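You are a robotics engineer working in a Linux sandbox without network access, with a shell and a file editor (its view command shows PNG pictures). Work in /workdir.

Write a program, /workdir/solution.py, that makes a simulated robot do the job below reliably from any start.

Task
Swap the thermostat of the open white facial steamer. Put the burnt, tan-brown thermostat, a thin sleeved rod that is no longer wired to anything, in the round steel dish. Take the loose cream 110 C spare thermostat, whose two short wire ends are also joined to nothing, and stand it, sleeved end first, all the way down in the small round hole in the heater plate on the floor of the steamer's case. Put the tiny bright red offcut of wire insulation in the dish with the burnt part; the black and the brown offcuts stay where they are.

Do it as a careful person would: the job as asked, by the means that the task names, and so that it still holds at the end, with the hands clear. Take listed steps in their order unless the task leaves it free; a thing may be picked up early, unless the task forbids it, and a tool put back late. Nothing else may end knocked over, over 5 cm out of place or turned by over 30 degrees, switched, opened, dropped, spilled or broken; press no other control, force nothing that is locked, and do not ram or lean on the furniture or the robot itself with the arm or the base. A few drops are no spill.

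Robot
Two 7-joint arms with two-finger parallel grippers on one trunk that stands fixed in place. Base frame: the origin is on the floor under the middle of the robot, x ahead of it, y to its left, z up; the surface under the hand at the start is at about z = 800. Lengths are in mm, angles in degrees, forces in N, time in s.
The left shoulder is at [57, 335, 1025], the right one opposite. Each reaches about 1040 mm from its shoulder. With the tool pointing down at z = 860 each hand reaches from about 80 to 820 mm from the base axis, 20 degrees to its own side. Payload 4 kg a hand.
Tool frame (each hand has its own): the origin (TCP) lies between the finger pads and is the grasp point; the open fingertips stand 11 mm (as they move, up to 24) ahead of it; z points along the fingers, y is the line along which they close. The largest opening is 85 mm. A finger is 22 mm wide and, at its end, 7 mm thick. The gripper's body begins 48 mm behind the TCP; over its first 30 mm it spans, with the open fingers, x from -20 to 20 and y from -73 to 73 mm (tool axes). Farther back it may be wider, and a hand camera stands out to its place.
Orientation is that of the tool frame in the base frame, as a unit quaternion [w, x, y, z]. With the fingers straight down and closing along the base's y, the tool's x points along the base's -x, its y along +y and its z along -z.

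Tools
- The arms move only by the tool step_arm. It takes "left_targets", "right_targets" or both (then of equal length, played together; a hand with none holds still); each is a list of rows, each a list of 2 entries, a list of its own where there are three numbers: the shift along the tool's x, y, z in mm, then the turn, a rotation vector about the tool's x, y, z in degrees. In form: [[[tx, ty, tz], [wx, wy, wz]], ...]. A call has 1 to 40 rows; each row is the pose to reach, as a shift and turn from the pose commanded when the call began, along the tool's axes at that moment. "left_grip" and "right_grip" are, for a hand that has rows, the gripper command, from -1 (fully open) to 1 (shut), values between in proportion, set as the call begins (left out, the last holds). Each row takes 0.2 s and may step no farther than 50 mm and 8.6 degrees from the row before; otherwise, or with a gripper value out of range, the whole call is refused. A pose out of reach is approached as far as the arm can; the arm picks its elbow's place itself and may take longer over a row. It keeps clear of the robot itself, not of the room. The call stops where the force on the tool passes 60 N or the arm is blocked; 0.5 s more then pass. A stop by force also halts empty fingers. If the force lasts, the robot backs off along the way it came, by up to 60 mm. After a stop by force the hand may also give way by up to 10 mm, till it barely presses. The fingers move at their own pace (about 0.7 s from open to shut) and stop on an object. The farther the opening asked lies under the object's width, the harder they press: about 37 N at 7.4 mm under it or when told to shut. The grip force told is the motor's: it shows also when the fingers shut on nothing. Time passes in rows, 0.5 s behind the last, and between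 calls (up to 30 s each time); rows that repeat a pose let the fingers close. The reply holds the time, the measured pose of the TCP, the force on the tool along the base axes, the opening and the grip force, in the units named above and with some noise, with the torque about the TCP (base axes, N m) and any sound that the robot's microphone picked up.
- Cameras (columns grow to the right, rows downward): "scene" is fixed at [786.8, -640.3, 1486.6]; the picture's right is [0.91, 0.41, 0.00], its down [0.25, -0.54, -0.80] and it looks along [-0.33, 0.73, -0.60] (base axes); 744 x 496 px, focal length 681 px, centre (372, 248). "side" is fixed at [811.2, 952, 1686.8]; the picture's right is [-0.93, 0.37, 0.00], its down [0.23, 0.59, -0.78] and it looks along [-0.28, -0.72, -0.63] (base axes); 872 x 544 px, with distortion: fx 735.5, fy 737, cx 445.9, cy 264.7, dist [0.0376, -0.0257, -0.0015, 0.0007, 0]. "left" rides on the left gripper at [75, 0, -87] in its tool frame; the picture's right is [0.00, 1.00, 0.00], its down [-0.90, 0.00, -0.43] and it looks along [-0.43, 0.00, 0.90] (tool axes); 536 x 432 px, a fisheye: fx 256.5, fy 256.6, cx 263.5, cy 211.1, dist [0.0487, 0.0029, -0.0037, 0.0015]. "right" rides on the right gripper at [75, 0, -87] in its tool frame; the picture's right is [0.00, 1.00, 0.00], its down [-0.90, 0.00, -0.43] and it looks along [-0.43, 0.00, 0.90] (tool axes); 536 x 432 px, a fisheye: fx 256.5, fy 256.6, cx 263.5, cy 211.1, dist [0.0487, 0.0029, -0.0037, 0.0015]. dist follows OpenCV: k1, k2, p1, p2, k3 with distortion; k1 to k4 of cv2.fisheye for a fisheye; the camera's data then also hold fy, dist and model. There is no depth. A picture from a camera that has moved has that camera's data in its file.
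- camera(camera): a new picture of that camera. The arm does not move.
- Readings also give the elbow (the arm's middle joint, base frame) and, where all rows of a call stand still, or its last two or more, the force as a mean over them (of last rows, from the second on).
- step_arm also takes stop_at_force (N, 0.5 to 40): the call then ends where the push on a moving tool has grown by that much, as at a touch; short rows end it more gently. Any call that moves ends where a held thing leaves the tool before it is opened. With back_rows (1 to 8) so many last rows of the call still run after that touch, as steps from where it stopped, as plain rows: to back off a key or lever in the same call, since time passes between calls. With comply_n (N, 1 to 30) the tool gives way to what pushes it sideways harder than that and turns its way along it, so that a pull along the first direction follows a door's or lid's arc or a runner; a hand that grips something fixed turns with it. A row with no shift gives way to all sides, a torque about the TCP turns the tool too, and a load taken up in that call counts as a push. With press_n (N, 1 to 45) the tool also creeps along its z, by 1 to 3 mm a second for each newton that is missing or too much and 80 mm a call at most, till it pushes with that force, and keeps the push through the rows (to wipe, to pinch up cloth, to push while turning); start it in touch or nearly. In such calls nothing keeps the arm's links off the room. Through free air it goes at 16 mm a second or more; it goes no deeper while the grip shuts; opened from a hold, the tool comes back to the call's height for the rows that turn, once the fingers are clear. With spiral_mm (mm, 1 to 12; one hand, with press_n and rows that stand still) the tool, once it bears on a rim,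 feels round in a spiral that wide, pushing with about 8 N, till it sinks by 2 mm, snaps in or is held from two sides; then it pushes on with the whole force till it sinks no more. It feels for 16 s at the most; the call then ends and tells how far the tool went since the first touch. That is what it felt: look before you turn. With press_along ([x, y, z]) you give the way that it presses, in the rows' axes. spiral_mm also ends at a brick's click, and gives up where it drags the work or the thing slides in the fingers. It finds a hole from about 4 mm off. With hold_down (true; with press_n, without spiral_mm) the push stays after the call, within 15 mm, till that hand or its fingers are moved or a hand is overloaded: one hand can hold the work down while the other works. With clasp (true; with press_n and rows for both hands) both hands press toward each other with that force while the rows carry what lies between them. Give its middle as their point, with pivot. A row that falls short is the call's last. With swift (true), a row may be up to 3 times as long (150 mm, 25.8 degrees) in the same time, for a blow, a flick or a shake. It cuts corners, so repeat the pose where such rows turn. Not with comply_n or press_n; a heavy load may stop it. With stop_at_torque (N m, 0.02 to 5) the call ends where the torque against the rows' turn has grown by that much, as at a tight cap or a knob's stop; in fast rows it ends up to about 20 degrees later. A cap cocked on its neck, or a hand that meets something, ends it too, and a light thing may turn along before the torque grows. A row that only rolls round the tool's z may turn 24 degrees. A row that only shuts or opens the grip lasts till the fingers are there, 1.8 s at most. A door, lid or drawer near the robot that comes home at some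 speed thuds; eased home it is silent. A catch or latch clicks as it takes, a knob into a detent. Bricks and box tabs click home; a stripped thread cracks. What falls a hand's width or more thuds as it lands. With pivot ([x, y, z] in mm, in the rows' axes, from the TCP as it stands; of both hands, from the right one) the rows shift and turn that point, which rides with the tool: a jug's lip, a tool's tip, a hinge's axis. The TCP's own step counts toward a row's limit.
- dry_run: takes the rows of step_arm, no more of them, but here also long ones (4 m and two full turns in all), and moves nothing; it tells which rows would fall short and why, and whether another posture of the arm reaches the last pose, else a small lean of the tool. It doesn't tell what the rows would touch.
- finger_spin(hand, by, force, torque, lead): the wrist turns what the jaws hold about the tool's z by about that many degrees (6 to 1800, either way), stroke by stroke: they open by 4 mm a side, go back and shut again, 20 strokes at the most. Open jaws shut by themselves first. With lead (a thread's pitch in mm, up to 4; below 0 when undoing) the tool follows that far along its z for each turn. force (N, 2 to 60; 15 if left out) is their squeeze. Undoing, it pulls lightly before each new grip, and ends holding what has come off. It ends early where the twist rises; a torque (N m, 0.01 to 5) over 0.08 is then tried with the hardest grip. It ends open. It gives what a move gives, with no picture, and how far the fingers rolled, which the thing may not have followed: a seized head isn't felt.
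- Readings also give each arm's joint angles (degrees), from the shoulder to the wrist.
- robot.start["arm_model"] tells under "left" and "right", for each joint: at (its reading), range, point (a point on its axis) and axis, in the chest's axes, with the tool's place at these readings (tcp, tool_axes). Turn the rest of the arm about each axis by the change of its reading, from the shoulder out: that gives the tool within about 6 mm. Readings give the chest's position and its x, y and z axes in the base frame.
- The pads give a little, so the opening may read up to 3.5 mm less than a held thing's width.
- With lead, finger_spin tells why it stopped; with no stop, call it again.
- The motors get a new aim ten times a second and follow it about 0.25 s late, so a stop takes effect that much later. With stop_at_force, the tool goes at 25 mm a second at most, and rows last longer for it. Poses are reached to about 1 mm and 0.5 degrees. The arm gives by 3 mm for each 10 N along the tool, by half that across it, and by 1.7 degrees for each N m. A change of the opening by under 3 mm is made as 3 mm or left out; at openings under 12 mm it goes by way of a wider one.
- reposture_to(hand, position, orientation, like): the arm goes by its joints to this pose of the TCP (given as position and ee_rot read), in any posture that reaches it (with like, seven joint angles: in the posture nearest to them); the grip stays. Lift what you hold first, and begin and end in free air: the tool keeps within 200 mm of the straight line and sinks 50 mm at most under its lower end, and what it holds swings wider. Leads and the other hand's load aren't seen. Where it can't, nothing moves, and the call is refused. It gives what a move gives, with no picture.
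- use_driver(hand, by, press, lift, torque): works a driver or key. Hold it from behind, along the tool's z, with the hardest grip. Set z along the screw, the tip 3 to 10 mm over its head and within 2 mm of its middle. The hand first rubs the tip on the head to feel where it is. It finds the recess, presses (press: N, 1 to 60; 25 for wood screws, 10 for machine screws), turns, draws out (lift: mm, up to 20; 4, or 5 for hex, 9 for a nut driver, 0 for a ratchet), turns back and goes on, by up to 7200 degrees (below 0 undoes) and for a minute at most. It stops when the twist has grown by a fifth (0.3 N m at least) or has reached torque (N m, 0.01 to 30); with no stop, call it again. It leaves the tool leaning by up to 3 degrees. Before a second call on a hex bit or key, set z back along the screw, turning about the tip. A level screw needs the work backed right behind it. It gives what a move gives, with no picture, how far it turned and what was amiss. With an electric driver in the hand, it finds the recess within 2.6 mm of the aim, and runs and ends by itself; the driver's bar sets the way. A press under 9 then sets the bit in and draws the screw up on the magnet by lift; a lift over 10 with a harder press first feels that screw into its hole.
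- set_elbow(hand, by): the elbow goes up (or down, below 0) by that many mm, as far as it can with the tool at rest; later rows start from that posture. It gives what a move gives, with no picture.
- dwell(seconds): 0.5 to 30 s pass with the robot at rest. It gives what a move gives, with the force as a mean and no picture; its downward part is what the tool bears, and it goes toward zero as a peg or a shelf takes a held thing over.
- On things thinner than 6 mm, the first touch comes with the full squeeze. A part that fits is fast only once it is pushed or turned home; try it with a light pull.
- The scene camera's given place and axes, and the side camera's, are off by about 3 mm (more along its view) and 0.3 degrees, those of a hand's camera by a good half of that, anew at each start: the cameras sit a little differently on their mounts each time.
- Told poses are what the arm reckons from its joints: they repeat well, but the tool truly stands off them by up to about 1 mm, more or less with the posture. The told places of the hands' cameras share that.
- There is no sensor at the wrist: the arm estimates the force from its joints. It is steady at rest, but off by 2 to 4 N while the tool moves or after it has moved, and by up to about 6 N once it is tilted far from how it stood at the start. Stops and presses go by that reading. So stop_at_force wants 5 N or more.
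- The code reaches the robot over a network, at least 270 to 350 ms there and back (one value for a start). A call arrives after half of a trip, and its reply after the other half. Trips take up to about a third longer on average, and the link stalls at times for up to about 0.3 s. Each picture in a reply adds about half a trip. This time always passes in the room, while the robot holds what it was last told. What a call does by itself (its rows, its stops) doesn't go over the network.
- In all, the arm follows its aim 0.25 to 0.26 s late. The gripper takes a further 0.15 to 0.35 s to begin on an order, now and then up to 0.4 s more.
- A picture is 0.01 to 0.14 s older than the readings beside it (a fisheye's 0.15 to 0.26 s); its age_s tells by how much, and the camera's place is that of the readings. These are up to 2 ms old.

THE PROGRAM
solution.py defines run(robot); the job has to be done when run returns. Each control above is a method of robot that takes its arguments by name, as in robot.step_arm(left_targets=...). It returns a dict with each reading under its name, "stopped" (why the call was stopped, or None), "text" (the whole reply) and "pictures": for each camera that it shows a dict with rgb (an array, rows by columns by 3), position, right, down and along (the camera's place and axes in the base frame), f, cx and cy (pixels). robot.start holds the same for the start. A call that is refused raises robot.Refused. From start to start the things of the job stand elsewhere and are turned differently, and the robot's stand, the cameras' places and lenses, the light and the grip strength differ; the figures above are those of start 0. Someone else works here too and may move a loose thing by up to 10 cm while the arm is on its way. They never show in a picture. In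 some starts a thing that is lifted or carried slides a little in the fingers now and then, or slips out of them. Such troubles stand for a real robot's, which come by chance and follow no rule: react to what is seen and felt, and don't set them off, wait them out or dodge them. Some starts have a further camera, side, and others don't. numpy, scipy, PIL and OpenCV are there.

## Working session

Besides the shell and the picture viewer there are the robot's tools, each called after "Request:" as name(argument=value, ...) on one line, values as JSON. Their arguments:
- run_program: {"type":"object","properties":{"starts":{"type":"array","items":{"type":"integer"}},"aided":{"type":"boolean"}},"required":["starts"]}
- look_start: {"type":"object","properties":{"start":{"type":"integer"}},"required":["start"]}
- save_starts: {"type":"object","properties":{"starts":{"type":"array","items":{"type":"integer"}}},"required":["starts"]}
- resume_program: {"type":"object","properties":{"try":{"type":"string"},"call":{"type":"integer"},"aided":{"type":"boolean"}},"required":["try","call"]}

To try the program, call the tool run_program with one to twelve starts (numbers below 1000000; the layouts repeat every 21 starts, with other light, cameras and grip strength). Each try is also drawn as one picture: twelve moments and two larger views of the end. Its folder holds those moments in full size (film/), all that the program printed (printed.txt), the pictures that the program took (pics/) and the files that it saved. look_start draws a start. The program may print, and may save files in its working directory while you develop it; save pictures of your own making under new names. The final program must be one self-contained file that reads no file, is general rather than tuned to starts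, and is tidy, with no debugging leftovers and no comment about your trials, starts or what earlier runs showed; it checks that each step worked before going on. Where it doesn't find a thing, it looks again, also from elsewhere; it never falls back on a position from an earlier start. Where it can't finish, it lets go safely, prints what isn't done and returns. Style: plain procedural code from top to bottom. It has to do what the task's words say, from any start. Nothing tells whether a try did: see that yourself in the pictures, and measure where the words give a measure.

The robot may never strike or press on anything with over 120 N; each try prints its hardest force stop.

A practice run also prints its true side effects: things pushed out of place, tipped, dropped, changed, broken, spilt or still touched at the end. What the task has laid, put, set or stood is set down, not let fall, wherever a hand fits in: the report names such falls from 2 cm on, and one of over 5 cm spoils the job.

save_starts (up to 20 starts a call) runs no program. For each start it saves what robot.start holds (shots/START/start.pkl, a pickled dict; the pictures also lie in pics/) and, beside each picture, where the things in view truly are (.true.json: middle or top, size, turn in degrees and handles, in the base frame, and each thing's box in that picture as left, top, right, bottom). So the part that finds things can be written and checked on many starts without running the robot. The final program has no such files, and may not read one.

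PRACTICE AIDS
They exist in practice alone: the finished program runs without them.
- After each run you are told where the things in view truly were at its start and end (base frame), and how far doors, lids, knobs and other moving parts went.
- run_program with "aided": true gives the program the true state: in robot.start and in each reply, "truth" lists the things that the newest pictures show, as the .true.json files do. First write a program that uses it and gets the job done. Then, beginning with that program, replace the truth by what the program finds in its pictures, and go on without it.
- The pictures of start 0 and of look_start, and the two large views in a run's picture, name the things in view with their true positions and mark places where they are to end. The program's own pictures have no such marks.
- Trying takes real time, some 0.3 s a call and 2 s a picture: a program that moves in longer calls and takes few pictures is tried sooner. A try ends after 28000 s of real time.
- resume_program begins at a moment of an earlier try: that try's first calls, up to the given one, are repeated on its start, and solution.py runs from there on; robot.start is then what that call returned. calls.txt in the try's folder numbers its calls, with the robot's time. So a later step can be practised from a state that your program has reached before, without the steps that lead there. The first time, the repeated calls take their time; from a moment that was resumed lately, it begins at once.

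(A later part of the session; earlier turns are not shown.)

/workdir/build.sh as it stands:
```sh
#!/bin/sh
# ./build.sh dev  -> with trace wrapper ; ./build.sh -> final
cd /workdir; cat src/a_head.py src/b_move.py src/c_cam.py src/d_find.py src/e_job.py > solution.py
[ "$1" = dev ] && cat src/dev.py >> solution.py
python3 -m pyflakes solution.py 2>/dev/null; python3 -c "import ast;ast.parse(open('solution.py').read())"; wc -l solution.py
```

Request:
run_program(starts=[700001,712345,723458,734571,745684,756797,767910,779023,790136,801249,812362,823475])

```text
start 700001: the program ran to its end; ended at 160 s after 73 calls; force stops 0; side effects: none; picture: runs/024_start700001/film.png
truly, at the start (base frame, mm): burnt thermostat middle [719.0, 170.0, 809.0], turned -90.0 degrees; steel parts dish middle [334.0, 136.0, 821.0], turned -107.0 degrees; spare thermostat middle [430.0, -231.0, 804.0], turned 0.0 degrees; insulation offcut middle [450.0, -100.0, 802.0], turned -90.0 degrees; heat knob middle [545.0, -124.0, 889.0], turned to 35.0 degrees (shut -35.0, open 35.0); steamer power switch middle [542.0, -69.0, 884.0], turned to -25.0 degrees (shut -25.0, open 25.0); white switch lead middle [605.0, -37.0, 900.0]; wired thermostat middle [596.0, -132.0, 844.0], turned 177.0 degrees; thermostat lead middle [614.0, -104.0, 861.0]; thermostat lead middle [599.0, -80.0, 842.0]; red wire splice middle [655.0, -98.0, 882.0], turned 106.0 degrees; white lamp lead middle [619.0, -24.0, 881.0]; red wire middle [646.0, -60.0, 884.0]; facial steamer middle [645.0, -108.0, 875.0], turned -90.0 degrees; brown wire splice middle [619.0, -85.0, 842.0], turned 16.0 degrees; brown wire middle [619.0, -45.0, 851.0]
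truly, at the end (base frame, mm): burnt thermostat middle [331.0, 157.0, 818.0], turned -90.0 degrees; steel parts dish middle [334.0, 136.0, 821.0], turned -107.0 degrees; spare thermostat middle [673.0, -90.0, 850.0], turned 11.0 degrees; fuse test button middle [594.0, 580.0, 831.0], slid to -0.0 (shut 0.0, open 2.0); steamer cord middle [543.0, 391.0, 807.0]; insulation offcut middle [595.0, -495.0, 802.0], turned 110.0 degrees; pliers middle [559.0, -618.0, 808.0], turned -15.0 degrees; steam nozzle middle [645.0, -350.0, 870.0], turned to 0.0 degrees (shut 0.0, open 90.0); fuse tester middle [630.0, 580.0, 818.0], turned -90.0 degrees; blackened fuse middle [620.0, 370.0, 803.0], turned -11.0 degrees; steamer plug middle [736.0, 435.0, 818.0], turned -90.0 degrees; insulating tape middle [665.0, -710.0, 809.0], turned -20.0 degrees; insulating tape middle [650.0, 235.0, 814.0], turned 50.0 degrees; outlet breaker middle [827.0, 506.0, 846.0], turned to 25.0 degrees (shut -25.0, open 25.0); heat knob middle [545.0, -124.0, 889.0], turned to 35.0 degrees (shut -35.0, open 35.0); glass fuse middle [795.0, 365.0, 803.0], turned -73.0 degrees
truly, parts that move: heat knob turns from -35 (shut) to 35 (open) degrees: 35 at the start, 35 to 35 on the way, 35 at the end; steamer power switch turns from -25 (shut) to 25 (open) degrees: -25 at the start, -25 to -25 on the way, -25 at the end; steam nozzle turns from 0 (shut) to 90 (open) degrees: -0 at the start, -0 to -0 on the way, 0 at the end; arm set screw turns from 0 (shut) to 540 (open) degrees: 0 at the start, 0 to 0 on the way, 0 at the end; front strap screw turns from 0 (shut) to 540 (open) degrees: 0 at the start, 0 to 0 on the way, 0 at the end; rear strap screw turns from 0 (shut) to 540 (open) degrees: 0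 at the start, 0 to 0 on the way, 0 at the end; fuse test button slides from 0 (shut) to 2 (open) mm: -0 at the start, -0 to -0 on the way, -0 at the end; outlet breaker turns from -25 (shut) to 25 (open) degrees: 25 at the start, 25 to 25 on the way, 25 at the end
Done: burnt thermostat and red offcut in the dish, spare in the hole.

start 712345: the program ran to its end; ended at 173 s after 74 calls; force stops 0; side effects: none; picture: runs/024_start712345/film.png
truly, at the start (base frame, mm): burnt thermostat middle [769.0, 220.0, 809.0], turned -90.0 degrees; steel parts dish middle [330.0, 393.0, 821.0], turned 152.0 degrees; spare thermostat middle [480.0, -181.0, 804.0], turned 0.0 degrees; heater hole top [723.0, -40.0, 819.0], turned -90.0 degrees; insulation offcut middle [500.0, -50.0, 802.0], turned -90.0 degrees; heat knob middle [595.0, -74.0, 889.0], turned to 35.0 degrees (shut -35.0, open 35.0); steamer power switch middle [592.0, -19.0, 884.0], turned to -25.0 degrees (shut -25.0, open 25.0); white switch lead middle [655.0, 13.0, 900.0]; arm set screw middle [691.0, -92.0, 886.0], turned to 0.0 degrees (shut 0.0, open 540.0); wired thermostat middle [646.0, -82.0, 844.0], turned 177.0 degrees; thermostat lead middle [664.0, -54.0, 861.0]; front strap screw middle [671.0, -98.0, 860.0], turned to 0.0 degrees (shut 0.0, open 540.0); thermostat lead middle [649.0, -30.0, 842.0]; white lamp lead middle [669.0, 26.0, 881.0]; red wire splice middle [705.0, -48.0, 882.0], turned 106.0 degrees; red wire middle [696.0, -10.0, 884.0]
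truly, at the end (base frame, mm): burnt thermostat middle [325.0, 414.0, 818.0], turned -90.0 degrees; steel parts dish middle [330.0, 393.0, 821.0], turned 152.0 degrees; spare thermostat middle [723.0, -40.0, 850.0], turned 10.0 degrees; heater hole top [723.0, -40.0, 819.0], turned -90.0 degrees; insulation offcut middle [332.0, 370.0, 816.0], turned -90.0 degrees; steamer cord middle [593.0, 441.0, 807.0]; pliers middle [609.0, -568.0, 808.0], turned -15.0 degrees; fuse test button middle [644.0, 630.0, 831.0], slid to -0.0 (shut 0.0, open 2.0); insulation offcut middle [645.0, -445.0, 802.0], turned 110.0 degrees; blackened fuse middle [670.0, 420.0, 803.0], turned -11.0 degrees; fuse tester middle [680.0, 630.0, 818.0], turned -90.0 degrees; steam nozzle middle [695.0, -300.0, 870.0], turned to 0.0 degrees (shut 0.0, open 90.0); insulating tape middle [715.0, -660.0, 809.0], turned -20.0 degrees; steamer plug middle [786.0, 485.0, 818.0], turned -90.0 degrees; insulating tape middle [700.0, 285.0, 814.0], turned 50.0 degrees; insulation offcut middle [765.0, 390.0, 802.0], turned 75.0 degrees
truly, parts that move: heat knob turns from -35 (shut) to 35 (open) degrees: 35 at the start, 35 to 35 on the way, 35 at the end; steamer power switch turns from -25 (shut) to 25 (open) degrees: -25 at the start, -25 to -25 on the way, -25 at the end; arm set screw turns from 0 (shut) to 540 (open) degrees: 0 at the start, 0 to 0 on the way, 0 at the end; front strap screw turns from 0 (shut) to 540 (open) degrees: 0 at the start, 0 to 0 on the way, 0 at the end; steam nozzle turns from 0 (shut) to 90 (open) degrees: -0 at the start, -0 to -0 on the way, 0 at the end; rear strap screw turns from 0 (shut) to 540 (open) degrees: 0 at the start, 0 to 0 on the way, 0 at the end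; nose plate screw turns from 0 (shut) to 540 (open) degrees: 0 at the start, 0 to 0 on the way, 0 at the end; fuse test button slides from 0 (shut) to 2 (open) mm: -0 at the start, -0 to -0 on the way, -0 at the end
Done: burnt thermostat and red offcut in the dish, spare in the hole.

start 723458: the program ran to its end; ended at 164 s after 75 calls; force stops 0; side effects: none; picture: runs/024_start723458/film.png
truly, at the start (base frame, mm): burnt thermostat middle [719.0, 170.0, 809.0], turned -90.0 degrees; steel parts dish middle [334.0, 136.0, 821.0], turned -107.0 degrees; spare thermostat middle [430.0, -231.0, 804.0], turned 0.0 degrees; heater hole top [673.0, -90.0, 819.0], turned -90.0 degrees; heat knob middle [545.0, -124.0, 889.0], turned to 35.0 degrees (shut -35.0, open 35.0); steamer power switch middle [542.0, -69.0, 884.0], turned to -25.0 degrees (shut -25.0, open 25.0); wired thermostat middle [596.0, -132.0, 844.0], turned 177.0 degrees; white switch lead middle [605.0, -37.0, 900.0]; thermostat lead middle [614.0, -104.0, 861.0]; thermostat lead middle [599.0, -80.0, 842.0]; red wire splice middle [655.0, -98.0, 882.0], turned 106.0 degrees; facial steamer middle [645.0, -108.0, 875.0], turned -90.0 degrees; steam nozzle middle [645.0, -350.0, 870.0], turned to -0.0 degrees (shut 0.0, open 90.0); brown wire splice middle [619.0, -85.0, 842.0], turned 16.0 degrees; red wire middle [646.0, -60.0, 884.0]; white lamp lead middle [619.0, -24.0, 881.0]
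truly, at the end (base frame, mm): burnt thermostat middle [333.0, 155.0, 818.0], turned -90.0 degrees; steel parts dish middle [334.0, 136.0, 821.0], turned -107.0 degrees; spare thermostat middle [674.0, -89.0, 850.0], turned 10.0 degrees; heater hole top [673.0, -90.0, 819.0], turned -90.0 degrees; fuse test button middle [594.0, 580.0, 831.0], slid to -0.0 (shut 0.0, open 2.0); steamer cord middle [543.0, 391.0, 807.0]; insulation offcut middle [595.0, -495.0, 802.0], turned 110.0 degrees; pliers middle [559.0, -618.0, 808.0], turned -15.0 degrees; steam nozzle middle [645.0, -350.0, 870.0], turned to 0.0 degrees (shut 0.0, open 90.0); fuse tester middle [630.0, 580.0, 818.0], turned -90.0 degrees; blackened fuse middle [620.0, 370.0, 803.0], turned -11.0 degrees; steamer plug middle [736.0, 435.0, 818.0], turned -90.0 degrees; insulating tape middle [665.0, -710.0, 809.0], turned -20.0 degrees; insulation offcut middle [715.0, 340.0, 802.0], turned 75.0 degrees; insulating tape middle [650.0, 235.0, 814.0], turned 50.0 degrees; outlet breaker middle [827.0, 506.0, 846.0], turned to 25.0 degrees (shut -25.0, open 25.0)
truly, parts that move: heat knob turns from -35 (shut) to 35 (open) degrees: 35 at the start, 35 to 35 on the way, 35 at the end; steamer power switch turns from -25 (shut) to 25 (open) degrees: -25 at the start, -25 to -25 on the way, -25 at the end; steam nozzle turns from 0 (shut) to 90 (open) degrees: -0 at the start, -0 to -0 on the way, 0 at the end; arm set screw turns from 0 (shut) to 540 (open) degrees: 0 at the start, 0 to 0 on the way, 0 at the end; front strap screw turns from 0 (shut) to 540 (open) degrees: 0 at the start, 0 to 0 on the way, 0 at the end; corner plate screw turns from 0 (shut) to 540 (open) degrees: 0 at the start, 0 to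 0 on the way, 0 at the end; rear strap screw turns from 0 (shut) to 540 (open) degrees: 0 at the start, 0 to 0 on the way, 0 at the end; nose plate screw turns from 0 (shut) to 540 (open) degrees: 0 at the start, 0 to 0 on the way, 0 at the end
Done: burnt thermostat and red offcut in the dish, spare in the hole.

start 734571: the program ran to its end; ended at 165 s after 74 calls; force stops 0; side effects: none; picture: runs/024_start734571/film.png
truly, at the start (base frame, mm): burnt thermostat middle [769.0, 220.0, 809.0], turned -90.0 degrees; steel parts dish middle [328.0, 12.0, 821.0], turned 9.0 degrees; spare thermostat middle [480.0, -181.0, 804.0], turned 0.0 degrees; heater hole top [723.0, -40.0, 819.0], turned -90.0 degrees; insulation offcut middle [500.0, -50.0, 802.0], turned -90.0 degrees; heat knob middle [595.0, -74.0, 889.0], turned to 35.0 degrees (shut -35.0, open 35.0); wired thermostat middle [646.0, -82.0, 844.0], turned 177.0 degrees; white switch lead middle [655.0, 13.0, 900.0]; thermostat lead middle [664.0, -54.0, 861.0]; white lamp lead middle [669.0, 26.0, 881.0]; thermostat lead middle [649.0, -30.0, 842.0]; red wire splice middle [705.0, -48.0, 882.0], turned 106.0 degrees; facial steamer middle [695.0, -58.0, 875.0], turned -90.0 degrees; red wire middle [696.0, -10.0, 884.0]; brown wire splice middle [669.0, -35.0, 842.0], turned 16.0 degrees; steam nozzle middle [695.0, -300.0, 870.0], turned to -0.0 degrees (shut 0.0, open 90.0)
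truly, at the end (base frame, mm): burnt thermostat middle [324.0, 32.0, 818.0], turned -90.0 degrees; steel parts dish middle [328.0, 12.0, 821.0], turned 9.0 degrees; spare thermostat middle [722.0, -39.0, 850.0], turned 10.0 degrees; heater hole top [723.0, -40.0, 819.0], turned -90.0 degrees; insulation offcut middle [327.0, -8.0, 816.0], turned -88.0 degrees; steamer cord middle [593.0, 441.0, 807.0]; pliers middle [609.0, -568.0, 808.0], turned -15.0 degrees; fuse test button middle [644.0, 630.0, 831.0], slid to -0.0 (shut 0.0, open 2.0); insulation offcut middle [645.0, -445.0, 802.0], turned 110.0 degrees; blackened fuse middle [670.0, 420.0, 803.0], turned -11.0 degrees; fuse tester middle [680.0, 630.0, 818.0], turned -90.0 degrees; steam nozzle middle [695.0, -300.0, 870.0], turned to 0.0 degrees (shut 0.0, open 90.0); insulating tape middle [715.0, -660.0, 809.0], turned -20.0 degrees; steamer plug middle [786.0, 485.0, 818.0], turned -90.0 degrees; insulating tape middle [700.0, 285.0, 814.0], turned 50.0 degrees
truly, parts that move: heat knob turns from -35 (shut) to 35 (open) degrees: 35 at the start, 35 to 35 on the way, 35 at the end; steam nozzle turns from 0 (shut) to 90 (open) degrees: -0 at the start, -0 to -0 on the way, 0 at the end; steamer power switch turns from -25 (shut) to 25 (open) degrees: -25 at the start, -25 to -25 on the way, -25 at the end; fuse test button slides from 0 (shut) to 2 (open) mm: -0 at the start, -0 to -0 on the way, -0 at the end; arm set screw turns from 0 (shut) to 540 (open) degrees: 0 at the start, 0 to 0 on the way, 0 at the end; rear strap screw turns from 0 (shut) to 540 (open) degrees: 0 at the start, 0 to 0 on the way, 0 at the end; nose plate screw turns from 0 (shut) to 540 (open) degrees: 0 at the start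, 0 to 0 on the way, 0 at the end
Done: burnt thermostat and red offcut in the dish, spare in the hole.

start 745684: the program ran to its end; ended at 186 s after 91 calls; force stops 0; side effects: offcut was dropped, not set down; insulation offcut was let fall 5 cm into its place; picture: runs/024_start745684/film.png
truly, at the start (base frame, mm): burnt thermostat middle [719.0, 220.0, 809.0], turned -90.0 degrees; steel parts dish middle [332.0, 370.0, 821.0], turned -137.0 degrees; spare thermostat middle [430.0, -181.0, 804.0], turned 0.0 degrees; insulation offcut middle [450.0, -50.0, 802.0], turned -90.0 degrees; heat knob middle [545.0, -74.0, 889.0], turned to 35.0 degrees (shut -35.0, open 35.0); steamer power switch middle [542.0, -19.0, 884.0], turned to -25.0 degrees (shut -25.0, open 25.0); wired thermostat middle [596.0, -82.0, 844.0], turned 177.0 degrees; white switch lead middle [605.0, 13.0, 900.0]; thermostat lead middle [614.0, -54.0, 861.0]; red wire splice middle [655.0, -48.0, 882.0], turned 106.0 degrees; thermostat lead middle [599.0, -30.0, 842.0]; red wire middle [646.0, -10.0, 884.0]; facial steamer middle [645.0, -58.0, 875.0], turned -90.0 degrees; white lamp lead middle [619.0, 26.0, 881.0]; steam nozzle middle [645.0, -300.0, 870.0], turned to -0.0 degrees (shut 0.0, open 90.0); brown wire middle [619.0, 5.0, 851.0]
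truly, at the end (base frame, mm): burnt thermostat middle [327.0, 387.0, 818.0], turned -90.0 degrees; steel parts dish middle [332.0, 370.0, 821.0], turned -137.0 degrees; spare thermostat middle [673.0, -41.0, 850.0], turned 11.0 degrees; insulation offcut middle [458.0, -63.0, 808.0], turned -165.0 degrees; steamer cord middle [543.0, 441.0, 807.0]; pliers middle [559.0, -568.0, 808.0], turned -15.0 degrees; fuse test button middle [594.0, 630.0, 831.0], slid to -0.0 (shut 0.0, open 2.0); insulation offcut middle [595.0, -445.0, 802.0], turned 110.0 degrees; blackened fuse middle [620.0, 420.0, 803.0], turned -11.0 degrees; fuse tester middle [630.0, 630.0, 818.0], turned -90.0 degrees; steam nozzle middle [645.0, -300.0, 870.0], turned to 0.0 degrees (shut 0.0, open 90.0); insulating tape middle [665.0, -660.0, 809.0], turned -20.0 degrees; steamer plug middle [736.0, 485.0, 818.0], turned -90.0 degrees; insulation offcut middle [715.0, 390.0, 802.0], turned 75.0 degrees; insulating tape middle [650.0, 285.0, 814.0], turned 50.0 degrees; outlet breaker middle [827.0, 556.0, 846.0], turned to 25.0 degrees (shut -25.0, open 25.0)
truly, parts that move: heat knob turns from -35 (shut) to 35 (open) degrees: 35 at the start, 35 to 35 on the way, 35 at the end; steamer power switch turns from -25 (shut) to 25 (open) degrees: -25 at the start, -25 to -25 on the way, -25 at the end; steam nozzle turns from 0 (shut) to 90 (open) degrees: -0 at the start, -0 to -0 on the way, 0 at the end; arm set screw turns from 0 (shut) to 540 (open) degrees: 0 at the start, 0 to 0 on the way, 0 at the end; fuse test button slides from 0 (shut) to 2 (open) mm: -0 at the start, -0 to -0 on the way, -0 at the end; rear strap screw turns from 0 (shut) to 540 (open) degrees: 0 at the start,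 0 to 0 on the way, 0 at the end; nose plate screw turns from 0 (shut) to 540 (open) degrees: 0 at the start, 0 to 0 on the way, 0 at the end; outlet breaker turns from -25 (shut) to 25 (open) degrees: 25 at the start, 25 to 25 on the way, 25 at the end
Stopped: the red offcut is not to be seen. Not done: put the red offcut in the dish; see that the burnt thermostat is still in the dish.

start 756797: the program ran to its end; ended at 163 s after 75 calls; force stops 0; side effects: none; picture: runs/024_start756797/film.png
truly, at the start (base frame, mm): burnt thermostat middle [769.0, 220.0, 809.0], turned -90.0 degrees; steel parts dish middle [322.0, 322.0, 821.0], turned 2.0 degrees; spare thermostat middle [480.0, -181.0, 804.0], turned 0.0 degrees; insulation offcut middle [500.0, -50.0, 802.0], turned -90.0 degrees; heat knob middle [595.0, -74.0, 889.0], turned to 35.0 degrees (shut -35.0, open 35.0); steamer power switch middle [592.0, -19.0, 884.0], turned to -25.0 degrees (shut -25.0, open 25.0); white switch lead middle [655.0, 13.0, 900.0]; thermostat lead middle [664.0, -54.0, 861.0]; thermostat lead middle [649.0, -30.0, 842.0]; white lamp lead middle [669.0, 26.0, 881.0]; red wire splice middle [705.0, -48.0, 882.0], turned 106.0 degrees; brown wire splice middle [669.0, -35.0, 842.0], turned 16.0 degrees; facial steamer middle [695.0, -58.0, 875.0], turned -90.0 degrees; red wire middle [696.0, -10.0, 884.0]; brown wire middle [669.0, 5.0, 851.0]; blue wire middle [711.0, 14.0, 871.0]
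truly, at the end (base frame, mm): burnt thermostat middle [328.0, 343.0, 818.0], turned -120.0 degrees; steel parts dish middle [322.0, 322.0, 821.0], turned 2.0 degrees; spare thermostat middle [723.0, -39.0, 850.0], turned 10.0 degrees; heater hole top [723.0, -40.0, 819.0], turned -90.0 degrees; insulation offcut middle [316.0, 309.0, 816.0], turned -90.0 degrees; steamer cord middle [593.0, 441.0, 807.0]; pliers middle [609.0, -568.0, 808.0], turned -15.0 degrees; fuse test button middle [644.0, 630.0, 831.0], slid to -0.0 (shut 0.0, open 2.0); insulation offcut middle [645.0, -445.0, 802.0], turned 110.0 degrees; blackened fuse middle [670.0, 420.0, 803.0], turned -11.0 degrees; fuse tester middle [680.0, 630.0, 818.0], turned -90.0 degrees; steam nozzle middle [695.0, -300.0, 870.0], turned to 0.0 degrees (shut 0.0, open 90.0); insulating tape middle [715.0, -660.0, 809.0], turned -20.0 degrees; steamer plug middle [786.0, 485.0, 818.0], turned -90.0 degrees; insulating tape middle [700.0, 285.0, 814.0], turned 50.0 degrees
truly, parts that move: heat knob turns from -35 (shut) to 35 (open) degrees: 35 at the start, 35 to 35 on the way, 35 at the end; steamer power switch turns from -25 (shut) to 25 (open) degrees: -25 at the start, -25 to -25 on the way, -25 at the end; steam nozzle turns from 0 (shut) to 90 (open) degrees: -0 at the start, -0 to -0 on the way, 0 at the end; fuse test button slides from 0 (shut) to 2 (open) mm: -0 at the start, -0 to -0 on the way, -0 at the end; arm set screw turns from 0 (shut) to 540 (open) degrees: 0 at the start, 0 to 0 on the way, 0 at the end; rear strap screw turns from 0 (shut) to 540 (open) degrees: 0 at the start, 0 to 0 on the way, 0 at the end; nose plate screw turns from 0 (shut) to 540 (open) degrees: 0 at the start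, 0 to 0 on the way, 0 at the end
Done: burnt thermostat and red offcut in the dish, spare in the hole.

start 767910: the program ran to its end; ended at 172 s after 76 calls; force stops 0; side effects: none; picture: runs/024_start767910/film.png
truly, at the start (base frame, mm): burnt thermostat middle [769.0, 170.0, 809.0], turned -90.0 degrees; steel parts dish middle [361.0, 373.0, 821.0], turned -122.0 degrees; spare thermostat middle [480.0, -231.0, 804.0], turned 0.0 degrees; heater hole top [723.0, -90.0, 819.0], turned -90.0 degrees; insulation offcut middle [500.0, -100.0, 802.0], turned -90.0 degrees; heat knob middle [595.0, -124.0, 889.0], turned to 35.0 degrees (shut -35.0, open 35.0); steamer power switch middle [592.0, -69.0, 884.0], turned to -25.0 degrees (shut -25.0, open 25.0); white switch lead middle [655.0, -37.0, 900.0]; arm set screw middle [691.0, -141.0, 886.0], turned to 0.0 degrees (shut 0.0, open 540.0); wired thermostat middle [646.0, -132.0, 844.0], turned 177.0 degrees; thermostat lead middle [664.0, -104.0, 861.0]; thermostat lead middle [649.0, -80.0, 842.0]; red wire splice middle [705.0, -98.0, 882.0], turned 106.0 degrees; white lamp lead middle [669.0, -24.0, 881.0]; red wire middle [696.0, -60.0, 884.0]; brown wire splice middle [669.0, -85.0, 842.0], turned 16.0 degrees
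truly, at the end (base frame, mm): burnt thermostat middle [355.0, 391.0, 818.0], turned -90.0 degrees; steel parts dish middle [361.0, 373.0, 821.0], turned -122.0 degrees; spare thermostat middle [722.0, -90.0, 850.0], turned 10.0 degrees; heater hole top [723.0, -90.0, 819.0], turned -90.0 degrees; insulation offcut middle [363.0, 352.0, 816.0], turned -90.0 degrees; fuse test button middle [644.0, 580.0, 831.0], slid to -0.0 (shut 0.0, open 2.0); steamer cord middle [593.0, 391.0, 807.0]; pliers middle [609.0, -618.0, 808.0], turned -15.0 degrees; insulation offcut middle [645.0, -495.0, 802.0], turned 110.0 degrees; fuse tester middle [680.0, 580.0, 818.0], turned -90.0 degrees; steam nozzle middle [695.0, -350.0, 870.0], turned to 0.0 degrees (shut 0.0, open 90.0); blackened fuse middle [670.0, 370.0, 803.0], turned -11.0 degrees; steamer plug middle [786.0, 435.0, 818.0], turned -90.0 degrees; insulating tape middle [715.0, -710.0, 809.0], turned -20.0 degrees; insulating tape middle [700.0, 235.0, 814.0], turned 50.0 degrees; heat knob middle [595.0, -124.0, 889.0], turned to 35.0 degrees (shut -35.0, open 35.0)
truly, parts that move: heat knob turns from -35 (shut) to 35 (open) degrees: 35 at the start, 35 to 35 on the way, 35 at the end; steamer power switch turns from -25 (shut) to 25 (open) degrees: -25 at the start, -25 to -25 on the way, -25 at the end; arm set screw turns from 0 (shut) to 540 (open) degrees: 0 at the start, 0 to 0 on the way, 0 at the end; steam nozzle turns from 0 (shut) to 90 (open) degrees: -0 at the start, -0 to -0 on the way, 0 at the end; fuse test button slides from 0 (shut) to 2 (open) mm: -0 at the start, -0 to -0 on the way, -0 at the end; rear strap screw turns from 0 (shut) to 540 (open) degrees: 0 at the start, 0 to 0 on the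 way, 0 at the end; nose plate screw turns from 0 (shut) to 540 (open) degrees: 0 at the start, 0 to 0 on the way, 0 at the end
Done: burnt thermostat and red offcut in the dish, spare in the hole.

start 779023: the program ran to its end; ended at 162 s after 73 calls; force stops 0; side effects: none; picture: runs/024_start779023/film.png
truly, at the start (base frame, mm): burnt thermostat middle [769.0, 220.0, 809.0], turned -90.0 degrees; steel parts dish middle [418.0, 92.0, 821.0], turned -180.0 degrees; spare thermostat middle [480.0, -181.0, 804.0], turned 0.0 degrees; heater hole top [723.0, -40.0, 819.0], turned -90.0 degrees; insulation offcut middle [500.0, -50.0, 802.0], turned -90.0 degrees; heat knob middle [595.0, -74.0, 889.0], turned to 35.0 degrees (shut -35.0, open 35.0); steamer power switch middle [592.0, -19.0, 884.0], turned to -25.0 degrees (shut -25.0, open 25.0); white switch lead middle [655.0, 13.0, 900.0]; wired thermostat middle [646.0, -82.0, 844.0], turned 177.0 degrees; thermostat lead middle [664.0, -54.0, 861.0]; thermostat lead middle [649.0, -30.0, 842.0]; red wire splice middle [705.0, -48.0, 882.0], turned 106.0 degrees; white lamp lead middle [669.0, 26.0, 881.0]; red wire middle [696.0, -10.0, 884.0]; facial steamer middle [695.0, -58.0, 875.0], turned -90.0 degrees; brown wire splice middle [669.0, -35.0, 842.0], turned 16.0 degrees
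truly, at the end (base frame, mm): burnt thermostat middle [413.0, 110.0, 818.0], turned -89.0 degrees; steel parts dish middle [418.0, 92.0, 821.0], turned -180.0 degrees; spare thermostat middle [723.0, -39.0, 850.0], turned 10.0 degrees; heater hole top [723.0, -40.0, 819.0], turned -90.0 degrees; insulation offcut middle [416.0, 72.0, 816.0], turned -90.0 degrees; steamer cord middle [593.0, 441.0, 807.0]; pliers middle [609.0, -568.0, 808.0], turned -15.0 degrees; fuse test button middle [644.0, 630.0, 831.0], slid to -0.0 (shut 0.0, open 2.0); insulation offcut middle [645.0, -445.0, 802.0], turned 110.0 degrees; blackened fuse middle [670.0, 420.0, 803.0], turned -11.0 degrees; fuse tester middle [680.0, 630.0, 818.0], turned -90.0 degrees; steam nozzle middle [695.0, -300.0, 870.0], turned to 0.0 degrees (shut 0.0, open 90.0); insulating tape middle [715.0, -660.0, 809.0], turned -20.0 degrees; steamer plug middle [786.0, 485.0, 818.0], turned -90.0 degrees; insulating tape middle [700.0, 285.0, 814.0], turned 50.0 degrees
truly, parts that move: heat knob turns from -35 (shut) to 35 (open) degrees: 35 at the start, 35 to 35 on the way, 35 at the end; steamer power switch turns from -25 (shut) to 25 (open) degrees: -25 at the start, -25 to -25 on the way, -25 at the end; steam nozzle turns from 0 (shut) to 90 (open) degrees: -0 at the start, -0 to -0 on the way, 0 at the end; arm set screw turns from 0 (shut) to 540 (open) degrees: 0 at the start, 0 to 0 on the way, 0 at the end; rear strap screw turns from 0 (shut) to 540 (open) degrees: 0 at the start, 0 to 0 on the way, 0 at the end; nose plate screw turns from 0 (shut) to 540 (open) degrees: 0 at the start, 0 to 0 on the way, 0 at the end; fuse test button slides from 0 (shut) to 2 (open) mm: -0 at the start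, -0 to -0 on the way, -0 at the end
Done: burnt thermostat and red offcut in the dish, spare in the hole.

start 790136: the program ran to its end; ended at 166 s after 75 calls; force stops 1, the hardest at 60 N; side effects: none; picture: runs/024_start790136/film.png
truly, at the start (base frame, mm): burnt thermostat middle [769.0, 170.0, 809.0], turned -90.0 degrees; steel parts dish middle [365.0, 365.0, 821.0], turned -24.0 degrees; spare thermostat middle [480.0, -231.0, 804.0], turned 0.0 degrees; heater hole top [723.0, -90.0, 819.0], turned -90.0 degrees; insulation offcut middle [500.0, -100.0, 802.0], turned -90.0 degrees; heat knob middle [595.0, -124.0, 889.0], turned to 35.0 degrees (shut -35.0, open 35.0); steamer power switch middle [592.0, -69.0, 884.0], turned to -25.0 degrees (shut -25.0, open 25.0); arm set screw middle [691.0, -142.0, 886.0], turned to 0.0 degrees (shut 0.0, open 540.0); wired thermostat middle [646.0, -132.0, 844.0], turned 177.0 degrees; thermostat lead middle [664.0, -104.0, 861.0]; white switch lead middle [655.0, -37.0, 900.0]; steam nozzle middle [695.0, -350.0, 870.0], turned to -0.0 degrees (shut 0.0, open 90.0); red wire splice middle [705.0, -98.0, 882.0], turned 106.0 degrees; thermostat lead middle [649.0, -80.0, 842.0]; facial steamer middle [695.0, -108.0, 875.0], turned -90.0 degrees; rear strap screw middle [719.0, -148.0, 860.0], turned to 0.0 degrees (shut 0.0, open 540.0)
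truly, at the end (base frame, mm): burnt thermostat middle [361.0, 384.0, 818.0], turned -90.0 degrees; steel parts dish middle [365.0, 365.0, 821.0], turned -24.0 degrees; spare thermostat middle [723.0, -91.0, 850.0], turned 10.0 degrees; heater hole top [723.0, -90.0, 819.0], turned -90.0 degrees; insulation offcut middle [369.0, 342.0, 816.0], turned -90.0 degrees; fuse test button middle [644.0, 580.0, 831.0], slid to -0.0 (shut 0.0, open 2.0); steamer cord middle [593.0, 391.0, 807.0]; pliers middle [609.0, -618.0, 808.0], turned -15.0 degrees; insulation offcut middle [645.0, -495.0, 802.0], turned 110.0 degrees; steam nozzle middle [695.0, -350.0, 870.0], turned to 0.0 degrees (shut 0.0, open 90.0); fuse tester middle [680.0, 580.0, 818.0], turned -90.0 degrees; blackened fuse middle [670.0, 370.0, 803.0], turned -11.0 degrees; steamer plug middle [786.0, 435.0, 818.0], turned -90.0 degrees; insulating tape middle [715.0, -710.0, 809.0], turned -20.0 degrees; insulating tape middle [700.0, 235.0, 814.0], turned 50.0 degrees; heat knob middle [595.0, -124.0, 889.0], turned to 35.0 degrees (shut -35.0, open 35.0)
truly, parts that move: heat knob turns from -35 (shut) to 35 (open) degrees: 35 at the start, 35 to 35 on the way, 35 at the end; steamer power switch turns from -25 (shut) to 25 (open) degrees: -25 at the start, -25 to -25 on the way, -25 at the end; arm set screw turns from 0 (shut) to 540 (open) degrees: 0 at the start, 0 to 0 on the way, 0 at the end; steam nozzle turns from 0 (shut) to 90 (open) degrees: -0 at the start, -0 to -0 on the way, 0 at the end; rear strap screw turns from 0 (shut) to 540 (open) degrees: 0 at the start, 0 to 0 on the way, 0 at the end; fuse test button slides from 0 (shut) to 2 (open) mm: -0 at the start, -0 to -0 on the way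, -0 at the end; corner plate screw turns from 0 (shut) to 540 (open) degrees: 0 at the start, 0 to 0 on the way, 0 at the end
Done: burnt thermostat and red offcut in the dish, spare in the hole.

start 801249: the program ran to its end; ended at 166 s after 74 calls; force stops 0; side effects: none; picture: runs/024_start801249/film.png
truly, at the start (base frame, mm): burnt thermostat middle [769.0, 170.0, 809.0], turned -90.0 degrees; steel parts dish middle [354.0, 301.0, 821.0], turned 143.0 degrees; spare thermostat middle [480.0, -231.0, 804.0], turned 0.0 degrees; heater hole top [723.0, -90.0, 819.0], turned -90.0 degrees; insulation offcut middle [500.0, -100.0, 802.0], turned -90.0 degrees; heat knob middle [595.0, -124.0, 889.0], turned to 35.0 degrees (shut -35.0, open 35.0); steamer power switch middle [592.0, -69.0, 884.0], turned to -25.0 degrees (shut -25.0, open 25.0); white switch lead middle [655.0, -37.0, 900.0]; steamer cord middle [593.0, 391.0, 807.0]; white lamp lead middle [669.0, -24.0, 881.0]; wired thermostat middle [646.0, -132.0, 844.0], turned 177.0 degrees; thermostat lead middle [664.0, -104.0, 861.0]; insulating tape middle [700.0, 235.0, 814.0], turned 50.0 degrees; thermostat lead middle [649.0, -80.0, 842.0]; red wire splice middle [705.0, -98.0, 882.0], turned 106.0 degrees; red wire middle [696.0, -60.0, 884.0]
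truly, at the end (base frame, mm): burnt thermostat middle [349.0, 325.0, 818.0], turned -89.0 degrees; steel parts dish middle [354.0, 301.0, 821.0], turned 143.0 degrees; spare thermostat middle [724.0, -90.0, 850.0], turned 10.0 degrees; heater hole top [723.0, -90.0, 819.0], turned -90.0 degrees; insulation offcut middle [356.0, 282.0, 816.0], turned -90.0 degrees; fuse test button middle [644.0, 580.0, 831.0], slid to -0.0 (shut 0.0, open 2.0); steamer cord middle [593.0, 391.0, 807.0]; pliers middle [609.0, -618.0, 808.0], turned -15.0 degrees; insulation offcut middle [645.0, -495.0, 802.0], turned 110.0 degrees; steam nozzle middle [695.0, -350.0, 870.0], turned to 0.0 degrees (shut 0.0, open 90.0); fuse tester middle [680.0, 580.0, 818.0], turned -90.0 degrees; blackened fuse middle [670.0, 370.0, 803.0], turned -11.0 degrees; steamer plug middle [786.0, 435.0, 818.0], turned -90.0 degrees; insulating tape middle [715.0, -710.0, 809.0], turned -20.0 degrees; insulating tape middle [700.0, 235.0, 814.0], turned 50.0 degrees; heat knob middle [595.0, -124.0, 889.0], turned to 35.0 degrees (shut -35.0, open 35.0)
truly, parts that move: heat knob turns from -35 (shut) to 35 (open) degrees: 35 at the start, 35 to 35 on the way, 35 at the end; steamer power switch turns from -25 (shut) to 25 (open) degrees: -25 at the start, -25 to -25 on the way, -25 at the end; rear strap screw turns from 0 (shut) to 540 (open) degrees: 0 at the start, 0 to 0 on the way, 0 at the end; steam nozzle turns from 0 (shut) to 90 (open) degrees: -0 at the start, -0 to -0 on the way, 0 at the end; arm set screw turns from 0 (shut) to 540 (open) degrees: 0 at the start, 0 to 0 on the way, 0 at the end; front strap screw turns from 0 (shut) to 540 (open) degrees: 0 at the start, 0 to 0 on the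 way, 0 at the end; fuse test button slides from 0 (shut) to 2 (open) mm: -0 at the start, -0 to -0 on the way, -0 at the end; nose plate screw turns from 0 (shut) to 540 (open) degrees: 0 at the start, 0 to 0 on the way, 0 at the end
Done: burnt thermostat and red offcut in the dish, spare in the hole.

start 812362: the program ran to its end; ended at 158 s after 73 calls; force stops 0; side effects: none; picture: runs/024_start812362/film.png
truly, at the start (base frame, mm): burnt thermostat middle [769.0, 170.0, 809.0], turned -90.0 degrees; steel parts dish middle [360.0, 138.0, 821.0], turned 162.0 degrees; spare thermostat middle [480.0, -231.0, 804.0], turned 0.0 degrees; heater hole top [723.0, -90.0, 819.0], turned -90.0 degrees; insulation offcut middle [500.0, -100.0, 802.0], turned -90.0 degrees; heat knob middle [595.0, -124.0, 889.0], turned to 35.0 degrees (shut -35.0, open 35.0); steamer power switch middle [592.0, -69.0, 884.0], turned to -25.0 degrees (shut -25.0, open 25.0); white switch lead middle [655.0, -37.0, 900.0]; arm set screw middle [691.0, -142.0, 886.0], turned to 0.0 degrees (shut 0.0, open 540.0); white lamp lead middle [669.0, -24.0, 881.0]; wired thermostat middle [646.0, -132.0, 844.0], turned 177.0 degrees; thermostat lead middle [664.0, -104.0, 861.0]; steamer cord middle [593.0, 391.0, 807.0]; insulating tape middle [700.0, 235.0, 814.0], turned 50.0 degrees; thermostat lead middle [649.0, -80.0, 842.0]; red wire splice middle [705.0, -98.0, 882.0], turned 106.0 degrees
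truly, at the end (base frame, mm): burnt thermostat middle [355.0, 158.0, 818.0], turned -90.0 degrees; steel parts dish middle [360.0, 138.0, 821.0], turned 162.0 degrees; spare thermostat middle [724.0, -90.0, 850.0], turned 10.0 degrees; heater hole top [723.0, -90.0, 819.0], turned -90.0 degrees; insulation offcut middle [361.0, 117.0, 816.0], turned -90.0 degrees; fuse test button middle [644.0, 580.0, 831.0], slid to -0.0 (shut 0.0, open 2.0); steamer cord middle [593.0, 391.0, 807.0]; pliers middle [609.0, -618.0, 808.0], turned -15.0 degrees; insulation offcut middle [645.0, -495.0, 802.0], turned 110.0 degrees; steam nozzle middle [695.0, -350.0, 870.0], turned to 0.0 degrees (shut 0.0, open 90.0); fuse tester middle [680.0, 580.0, 818.0], turned -90.0 degrees; blackened fuse middle [670.0, 370.0, 803.0], turned -11.0 degrees; steamer plug middle [786.0, 435.0, 818.0], turned -90.0 degrees; insulating tape middle [715.0, -710.0, 809.0], turned -20.0 degrees; insulation offcut middle [765.0, 340.0, 802.0], turned 75.0 degrees; insulating tape middle [700.0, 235.0, 814.0], turned 50.0 degrees
truly, parts that move: heat knob turns from -35 (shut) to 35 (open) degrees: 35 at the start, 35 to 35 on the way, 35 at the end; steamer power switch turns from -25 (shut) to 25 (open) degrees: -25 at the start, -25 to -25 on the way, -25 at the end; arm set screw turns from 0 (shut) to 540 (open) degrees: 0 at the start, 0 to 0 on the way, 0 at the end; rear strap screw turns from 0 (shut) to 540 (open) degrees: 0 at the start, 0 to 0 on the way, 0 at the end; steam nozzle turns from 0 (shut) to 90 (open) degrees: -0 at the start, -0 to -0 on the way, 0 at the end; nose plate screw turns from 0 (shut) to 540 (open) degrees: 0 at the start, 0 to 0 on the way, 0 at the end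; fuse test button slides from 0 (shut) to 2 (open) mm: -0 at the start, -0 to -0 on the way, -0 at the end
Done: burnt thermostat and red offcut in the dish, spare in the hole.

start 823475: the program ran to its end; ended at 161 s after 74 calls; force stops 0; side effects: none; picture: runs/024_start823475/film.png
truly, at the start (base frame, mm): burnt thermostat middle [769.0, 220.0, 809.0], turned -90.0 degrees; steel parts dish middle [408.0, 319.0, 821.0], turned 15.0 degrees; spare thermostat middle [480.0, -181.0, 804.0], turned 0.0 degrees; heater hole top [723.0, -40.0, 819.0], turned -90.0 degrees; insulation offcut middle [500.0, -50.0, 802.0], turned -90.0 degrees; heat knob middle [595.0, -74.0, 889.0], turned to 35.0 degrees (shut -35.0, open 35.0); steamer power switch middle [592.0, -19.0, 884.0], turned to -25.0 degrees (shut -25.0, open 25.0); white switch lead middle [655.0, 13.0, 900.0]; arm set screw middle [691.0, -92.0, 886.0], turned to 0.0 degrees (shut 0.0, open 540.0); wired thermostat middle [646.0, -82.0, 844.0], turned 177.0 degrees; thermostat lead middle [664.0, -54.0, 861.0]; thermostat lead middle [649.0, -30.0, 842.0]; red wire splice middle [705.0, -48.0, 882.0], turned 106.0 degrees; white lamp lead middle [669.0, 26.0, 881.0]; red wire middle [696.0, -10.0, 884.0]; facial steamer middle [695.0, -58.0, 875.0], turned -90.0 degrees
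truly, at the end (base frame, mm): burnt thermostat middle [403.0, 336.0, 818.0], turned -90.0 degrees; steel parts dish middle [408.0, 319.0, 821.0], turned 15.0 degrees; spare thermostat middle [722.0, -40.0, 850.0], turned 10.0 degrees; heater hole top [723.0, -40.0, 819.0], turned -90.0 degrees; insulation offcut middle [406.0, 297.0, 816.0], turned -89.0 degrees; steamer cord middle [593.0, 441.0, 807.0]; pliers middle [609.0, -568.0, 808.0], turned -15.0 degrees; fuse test button middle [644.0, 630.0, 831.0], slid to -0.0 (shut 0.0, open 2.0); insulation offcut middle [645.0, -445.0, 802.0], turned 110.0 degrees; blackened fuse middle [670.0, 420.0, 803.0], turned -11.0 degrees; fuse tester middle [680.0, 630.0, 818.0], turned -90.0 degrees; steam nozzle middle [695.0, -300.0, 870.0], turned to 0.0 degrees (shut 0.0, open 90.0); insulating tape middle [715.0, -660.0, 809.0], turned -20.0 degrees; steamer plug middle [786.0, 485.0, 818.0], turned -90.0 degrees; insulating tape middle [700.0, 285.0, 814.0], turned 50.0 degrees; insulation offcut middle [765.0, 390.0, 802.0], turned 75.0 degrees
truly, parts that move: heat knob turns from -35 (shut) to 35 (open) degrees: 35 at the start, 35 to 35 on the way, 35 at the end; steamer power switch turns from -25 (shut) to 25 (open) degrees: -25 at the start, -25 to -25 on the way, -25 at the end; arm set screw turns from 0 (shut) to 540 (open) degrees: 0 at the start, 0 to 0 on the way, 0 at the end; steam nozzle turns from 0 (shut) to 90 (open) degrees: -0 at the start, -0 to -0 on the way, 0 at the end; fuse test button slides from 0 (shut) to 2 (open) mm: -0 at the start, -0 to -0 on the way, -0 at the end; rear strap screw turns from 0 (shut) to 540 (open) degrees: 0 at the start, 0 to 0 on the way, 0 at the end; nose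 plate screw turns from 0 (shut) to 540 (open) degrees: 0 at the start, 0 to 0 on the way, 0 at the end; corner plate screw turns from 0 (shut) to 540 (open) degrees: 0 at the start, 0 to 0 on the way, 0 at the end
Done: burnt thermostat and red offcut in the dish, spare in the hole.
```

```bash
cd /workdir; paste <(cut -c1-40 runs/024_start790136/calls.txt) <(cut -c1-40 runs/024_start767910/calls.txt) | awk '{printf "%s:%s%s(%s) ", $1,$2,substr($4,1,1),$6}'; echo; cat runs/024_start790136/printed.txt; sed -n 55,72p runs/024_start745684/calls.txt | tr '\n' ';'; ls runs/024_start745684/pics/*.png | tail -18 | xargs -n1 basename | tr '\n' ' '
```

```text
1:9.9r(10.2) 2:19.2r(19.9) 3:20.5s(21.2) 4:20.8c(21.6) 5:21.4c(22.1) 6:25.3s(26.2) 7:25.7c(26.5) 8:27.9s(28.9) 9:28.2c(29.3) 10:31.2s(32.4) 11:33.9s(35.2) 12:35.3s(36.9) 13:36.7s(38.5) 14:40.3s(42.2) 15:40.7c(42.5) 16:43.7s(44.0) 17:46.3s(44.5) 18:48.3s(47.3) 19:49.7s(50.1) 20:50.0c(51.6) 21:53.3s(53.1) 22:53.7c(53.5) 23:56.4s(56.8) 24:60.5s(57.2) 25:60.9c(60.0) 26:64.1s(64.3) 27:67.2s(64.7) 28:68.6s(67.9) 29:70.0s(71.2) 30:72.5s(72.7) 31:75.2s(74.2) 32:76.6s(76.8) 33:76.9c(79.5) 34:80.0s(81.0) 35:81.4s(81.4) 36:82.8s(84.5) 37:84.1s(86.1) 38:85.7s(87.6) 39:90.4s(88.9) 40:94.0s(90.7) 41:97.8s(95.4) 42:98.1c(98.9) 43:99.6s(102.7) 44:99.9c(103.1) 45:103.5s(104.7) 46:104.8s(105.1) 47:108.6s(108.8) 48:112.6s(110.0) 49:114.0s(113.9) 50:117.1s(117.8) 51:118.4s(119.6) 52:118.8c(122.7) 53:120.2s(124.3) 54:121.8s(124.7) 55:125.5s(126.2) 56:125.8c(127.7) 57:129.1s(131.4) 58:133.1s(131.8) 59:133.5c(135.1) 60:136.7s(139.3) 61:139.8s(139.7) 62:141.5s(142.9) 63:142.9s(146.1) 64:146.5s(147.6) 65:146.8c(149.1) 66:149.8s(152.6) 67:152.4s(153.0) 68:153.6s(156.1) 69:154.9s(158.8) 70:158.7s(160.5) 71:159.0c(162.0) 72:160.5s(162.4) 73:160.8c(166.7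) 74:164.3s(167.0) 75:165.6s(170.4) 76:171.8s() 
Done: burnt thermostat and red offcut in the dish, spare in the hole.
55 125.0 s step_arm;56 125.4 s camera;57 128.7 s step_arm;58 132.8 s step_arm;59 133.1 s camera;60 136.3 s step_arm;61 139.4 s step_arm;62 141.1 s step_arm;63 142.7 s step_arm;64 145.5 s step_arm;65 145.9 s camera;66 148.1 s step_arm;67 148.4 s camera;68 152.2 s step_arm;69 152.5 s camera;70 155.8 s step_arm;71 156.2 s camera;72 156.7 s camera;069_right.png 074_right.png 078_left.png 085_left.png 087_left.png 090_left.png 092_left.png 093_right.png 095_right.png 098_left.png 099_right.png 101_left.png 102_right.png 105_left.png 106_right.png 109_right.png 112_left.png 113_right.png 
```

View /workdir/runs/024_start790136/film.png

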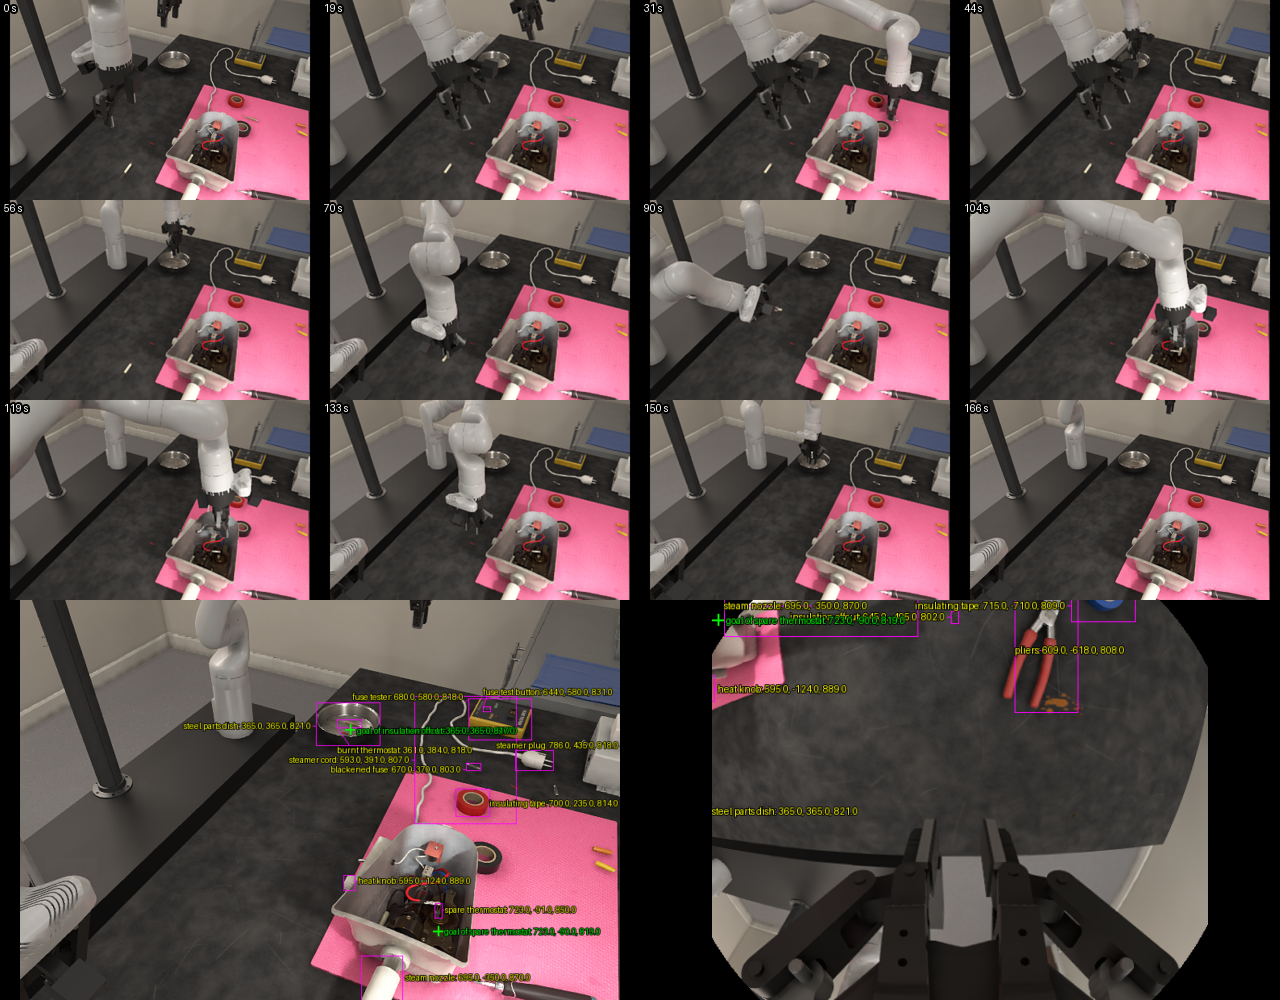

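```bash
cd /workdir && ./build.sh dev
```

```text
1213 solution.py
```

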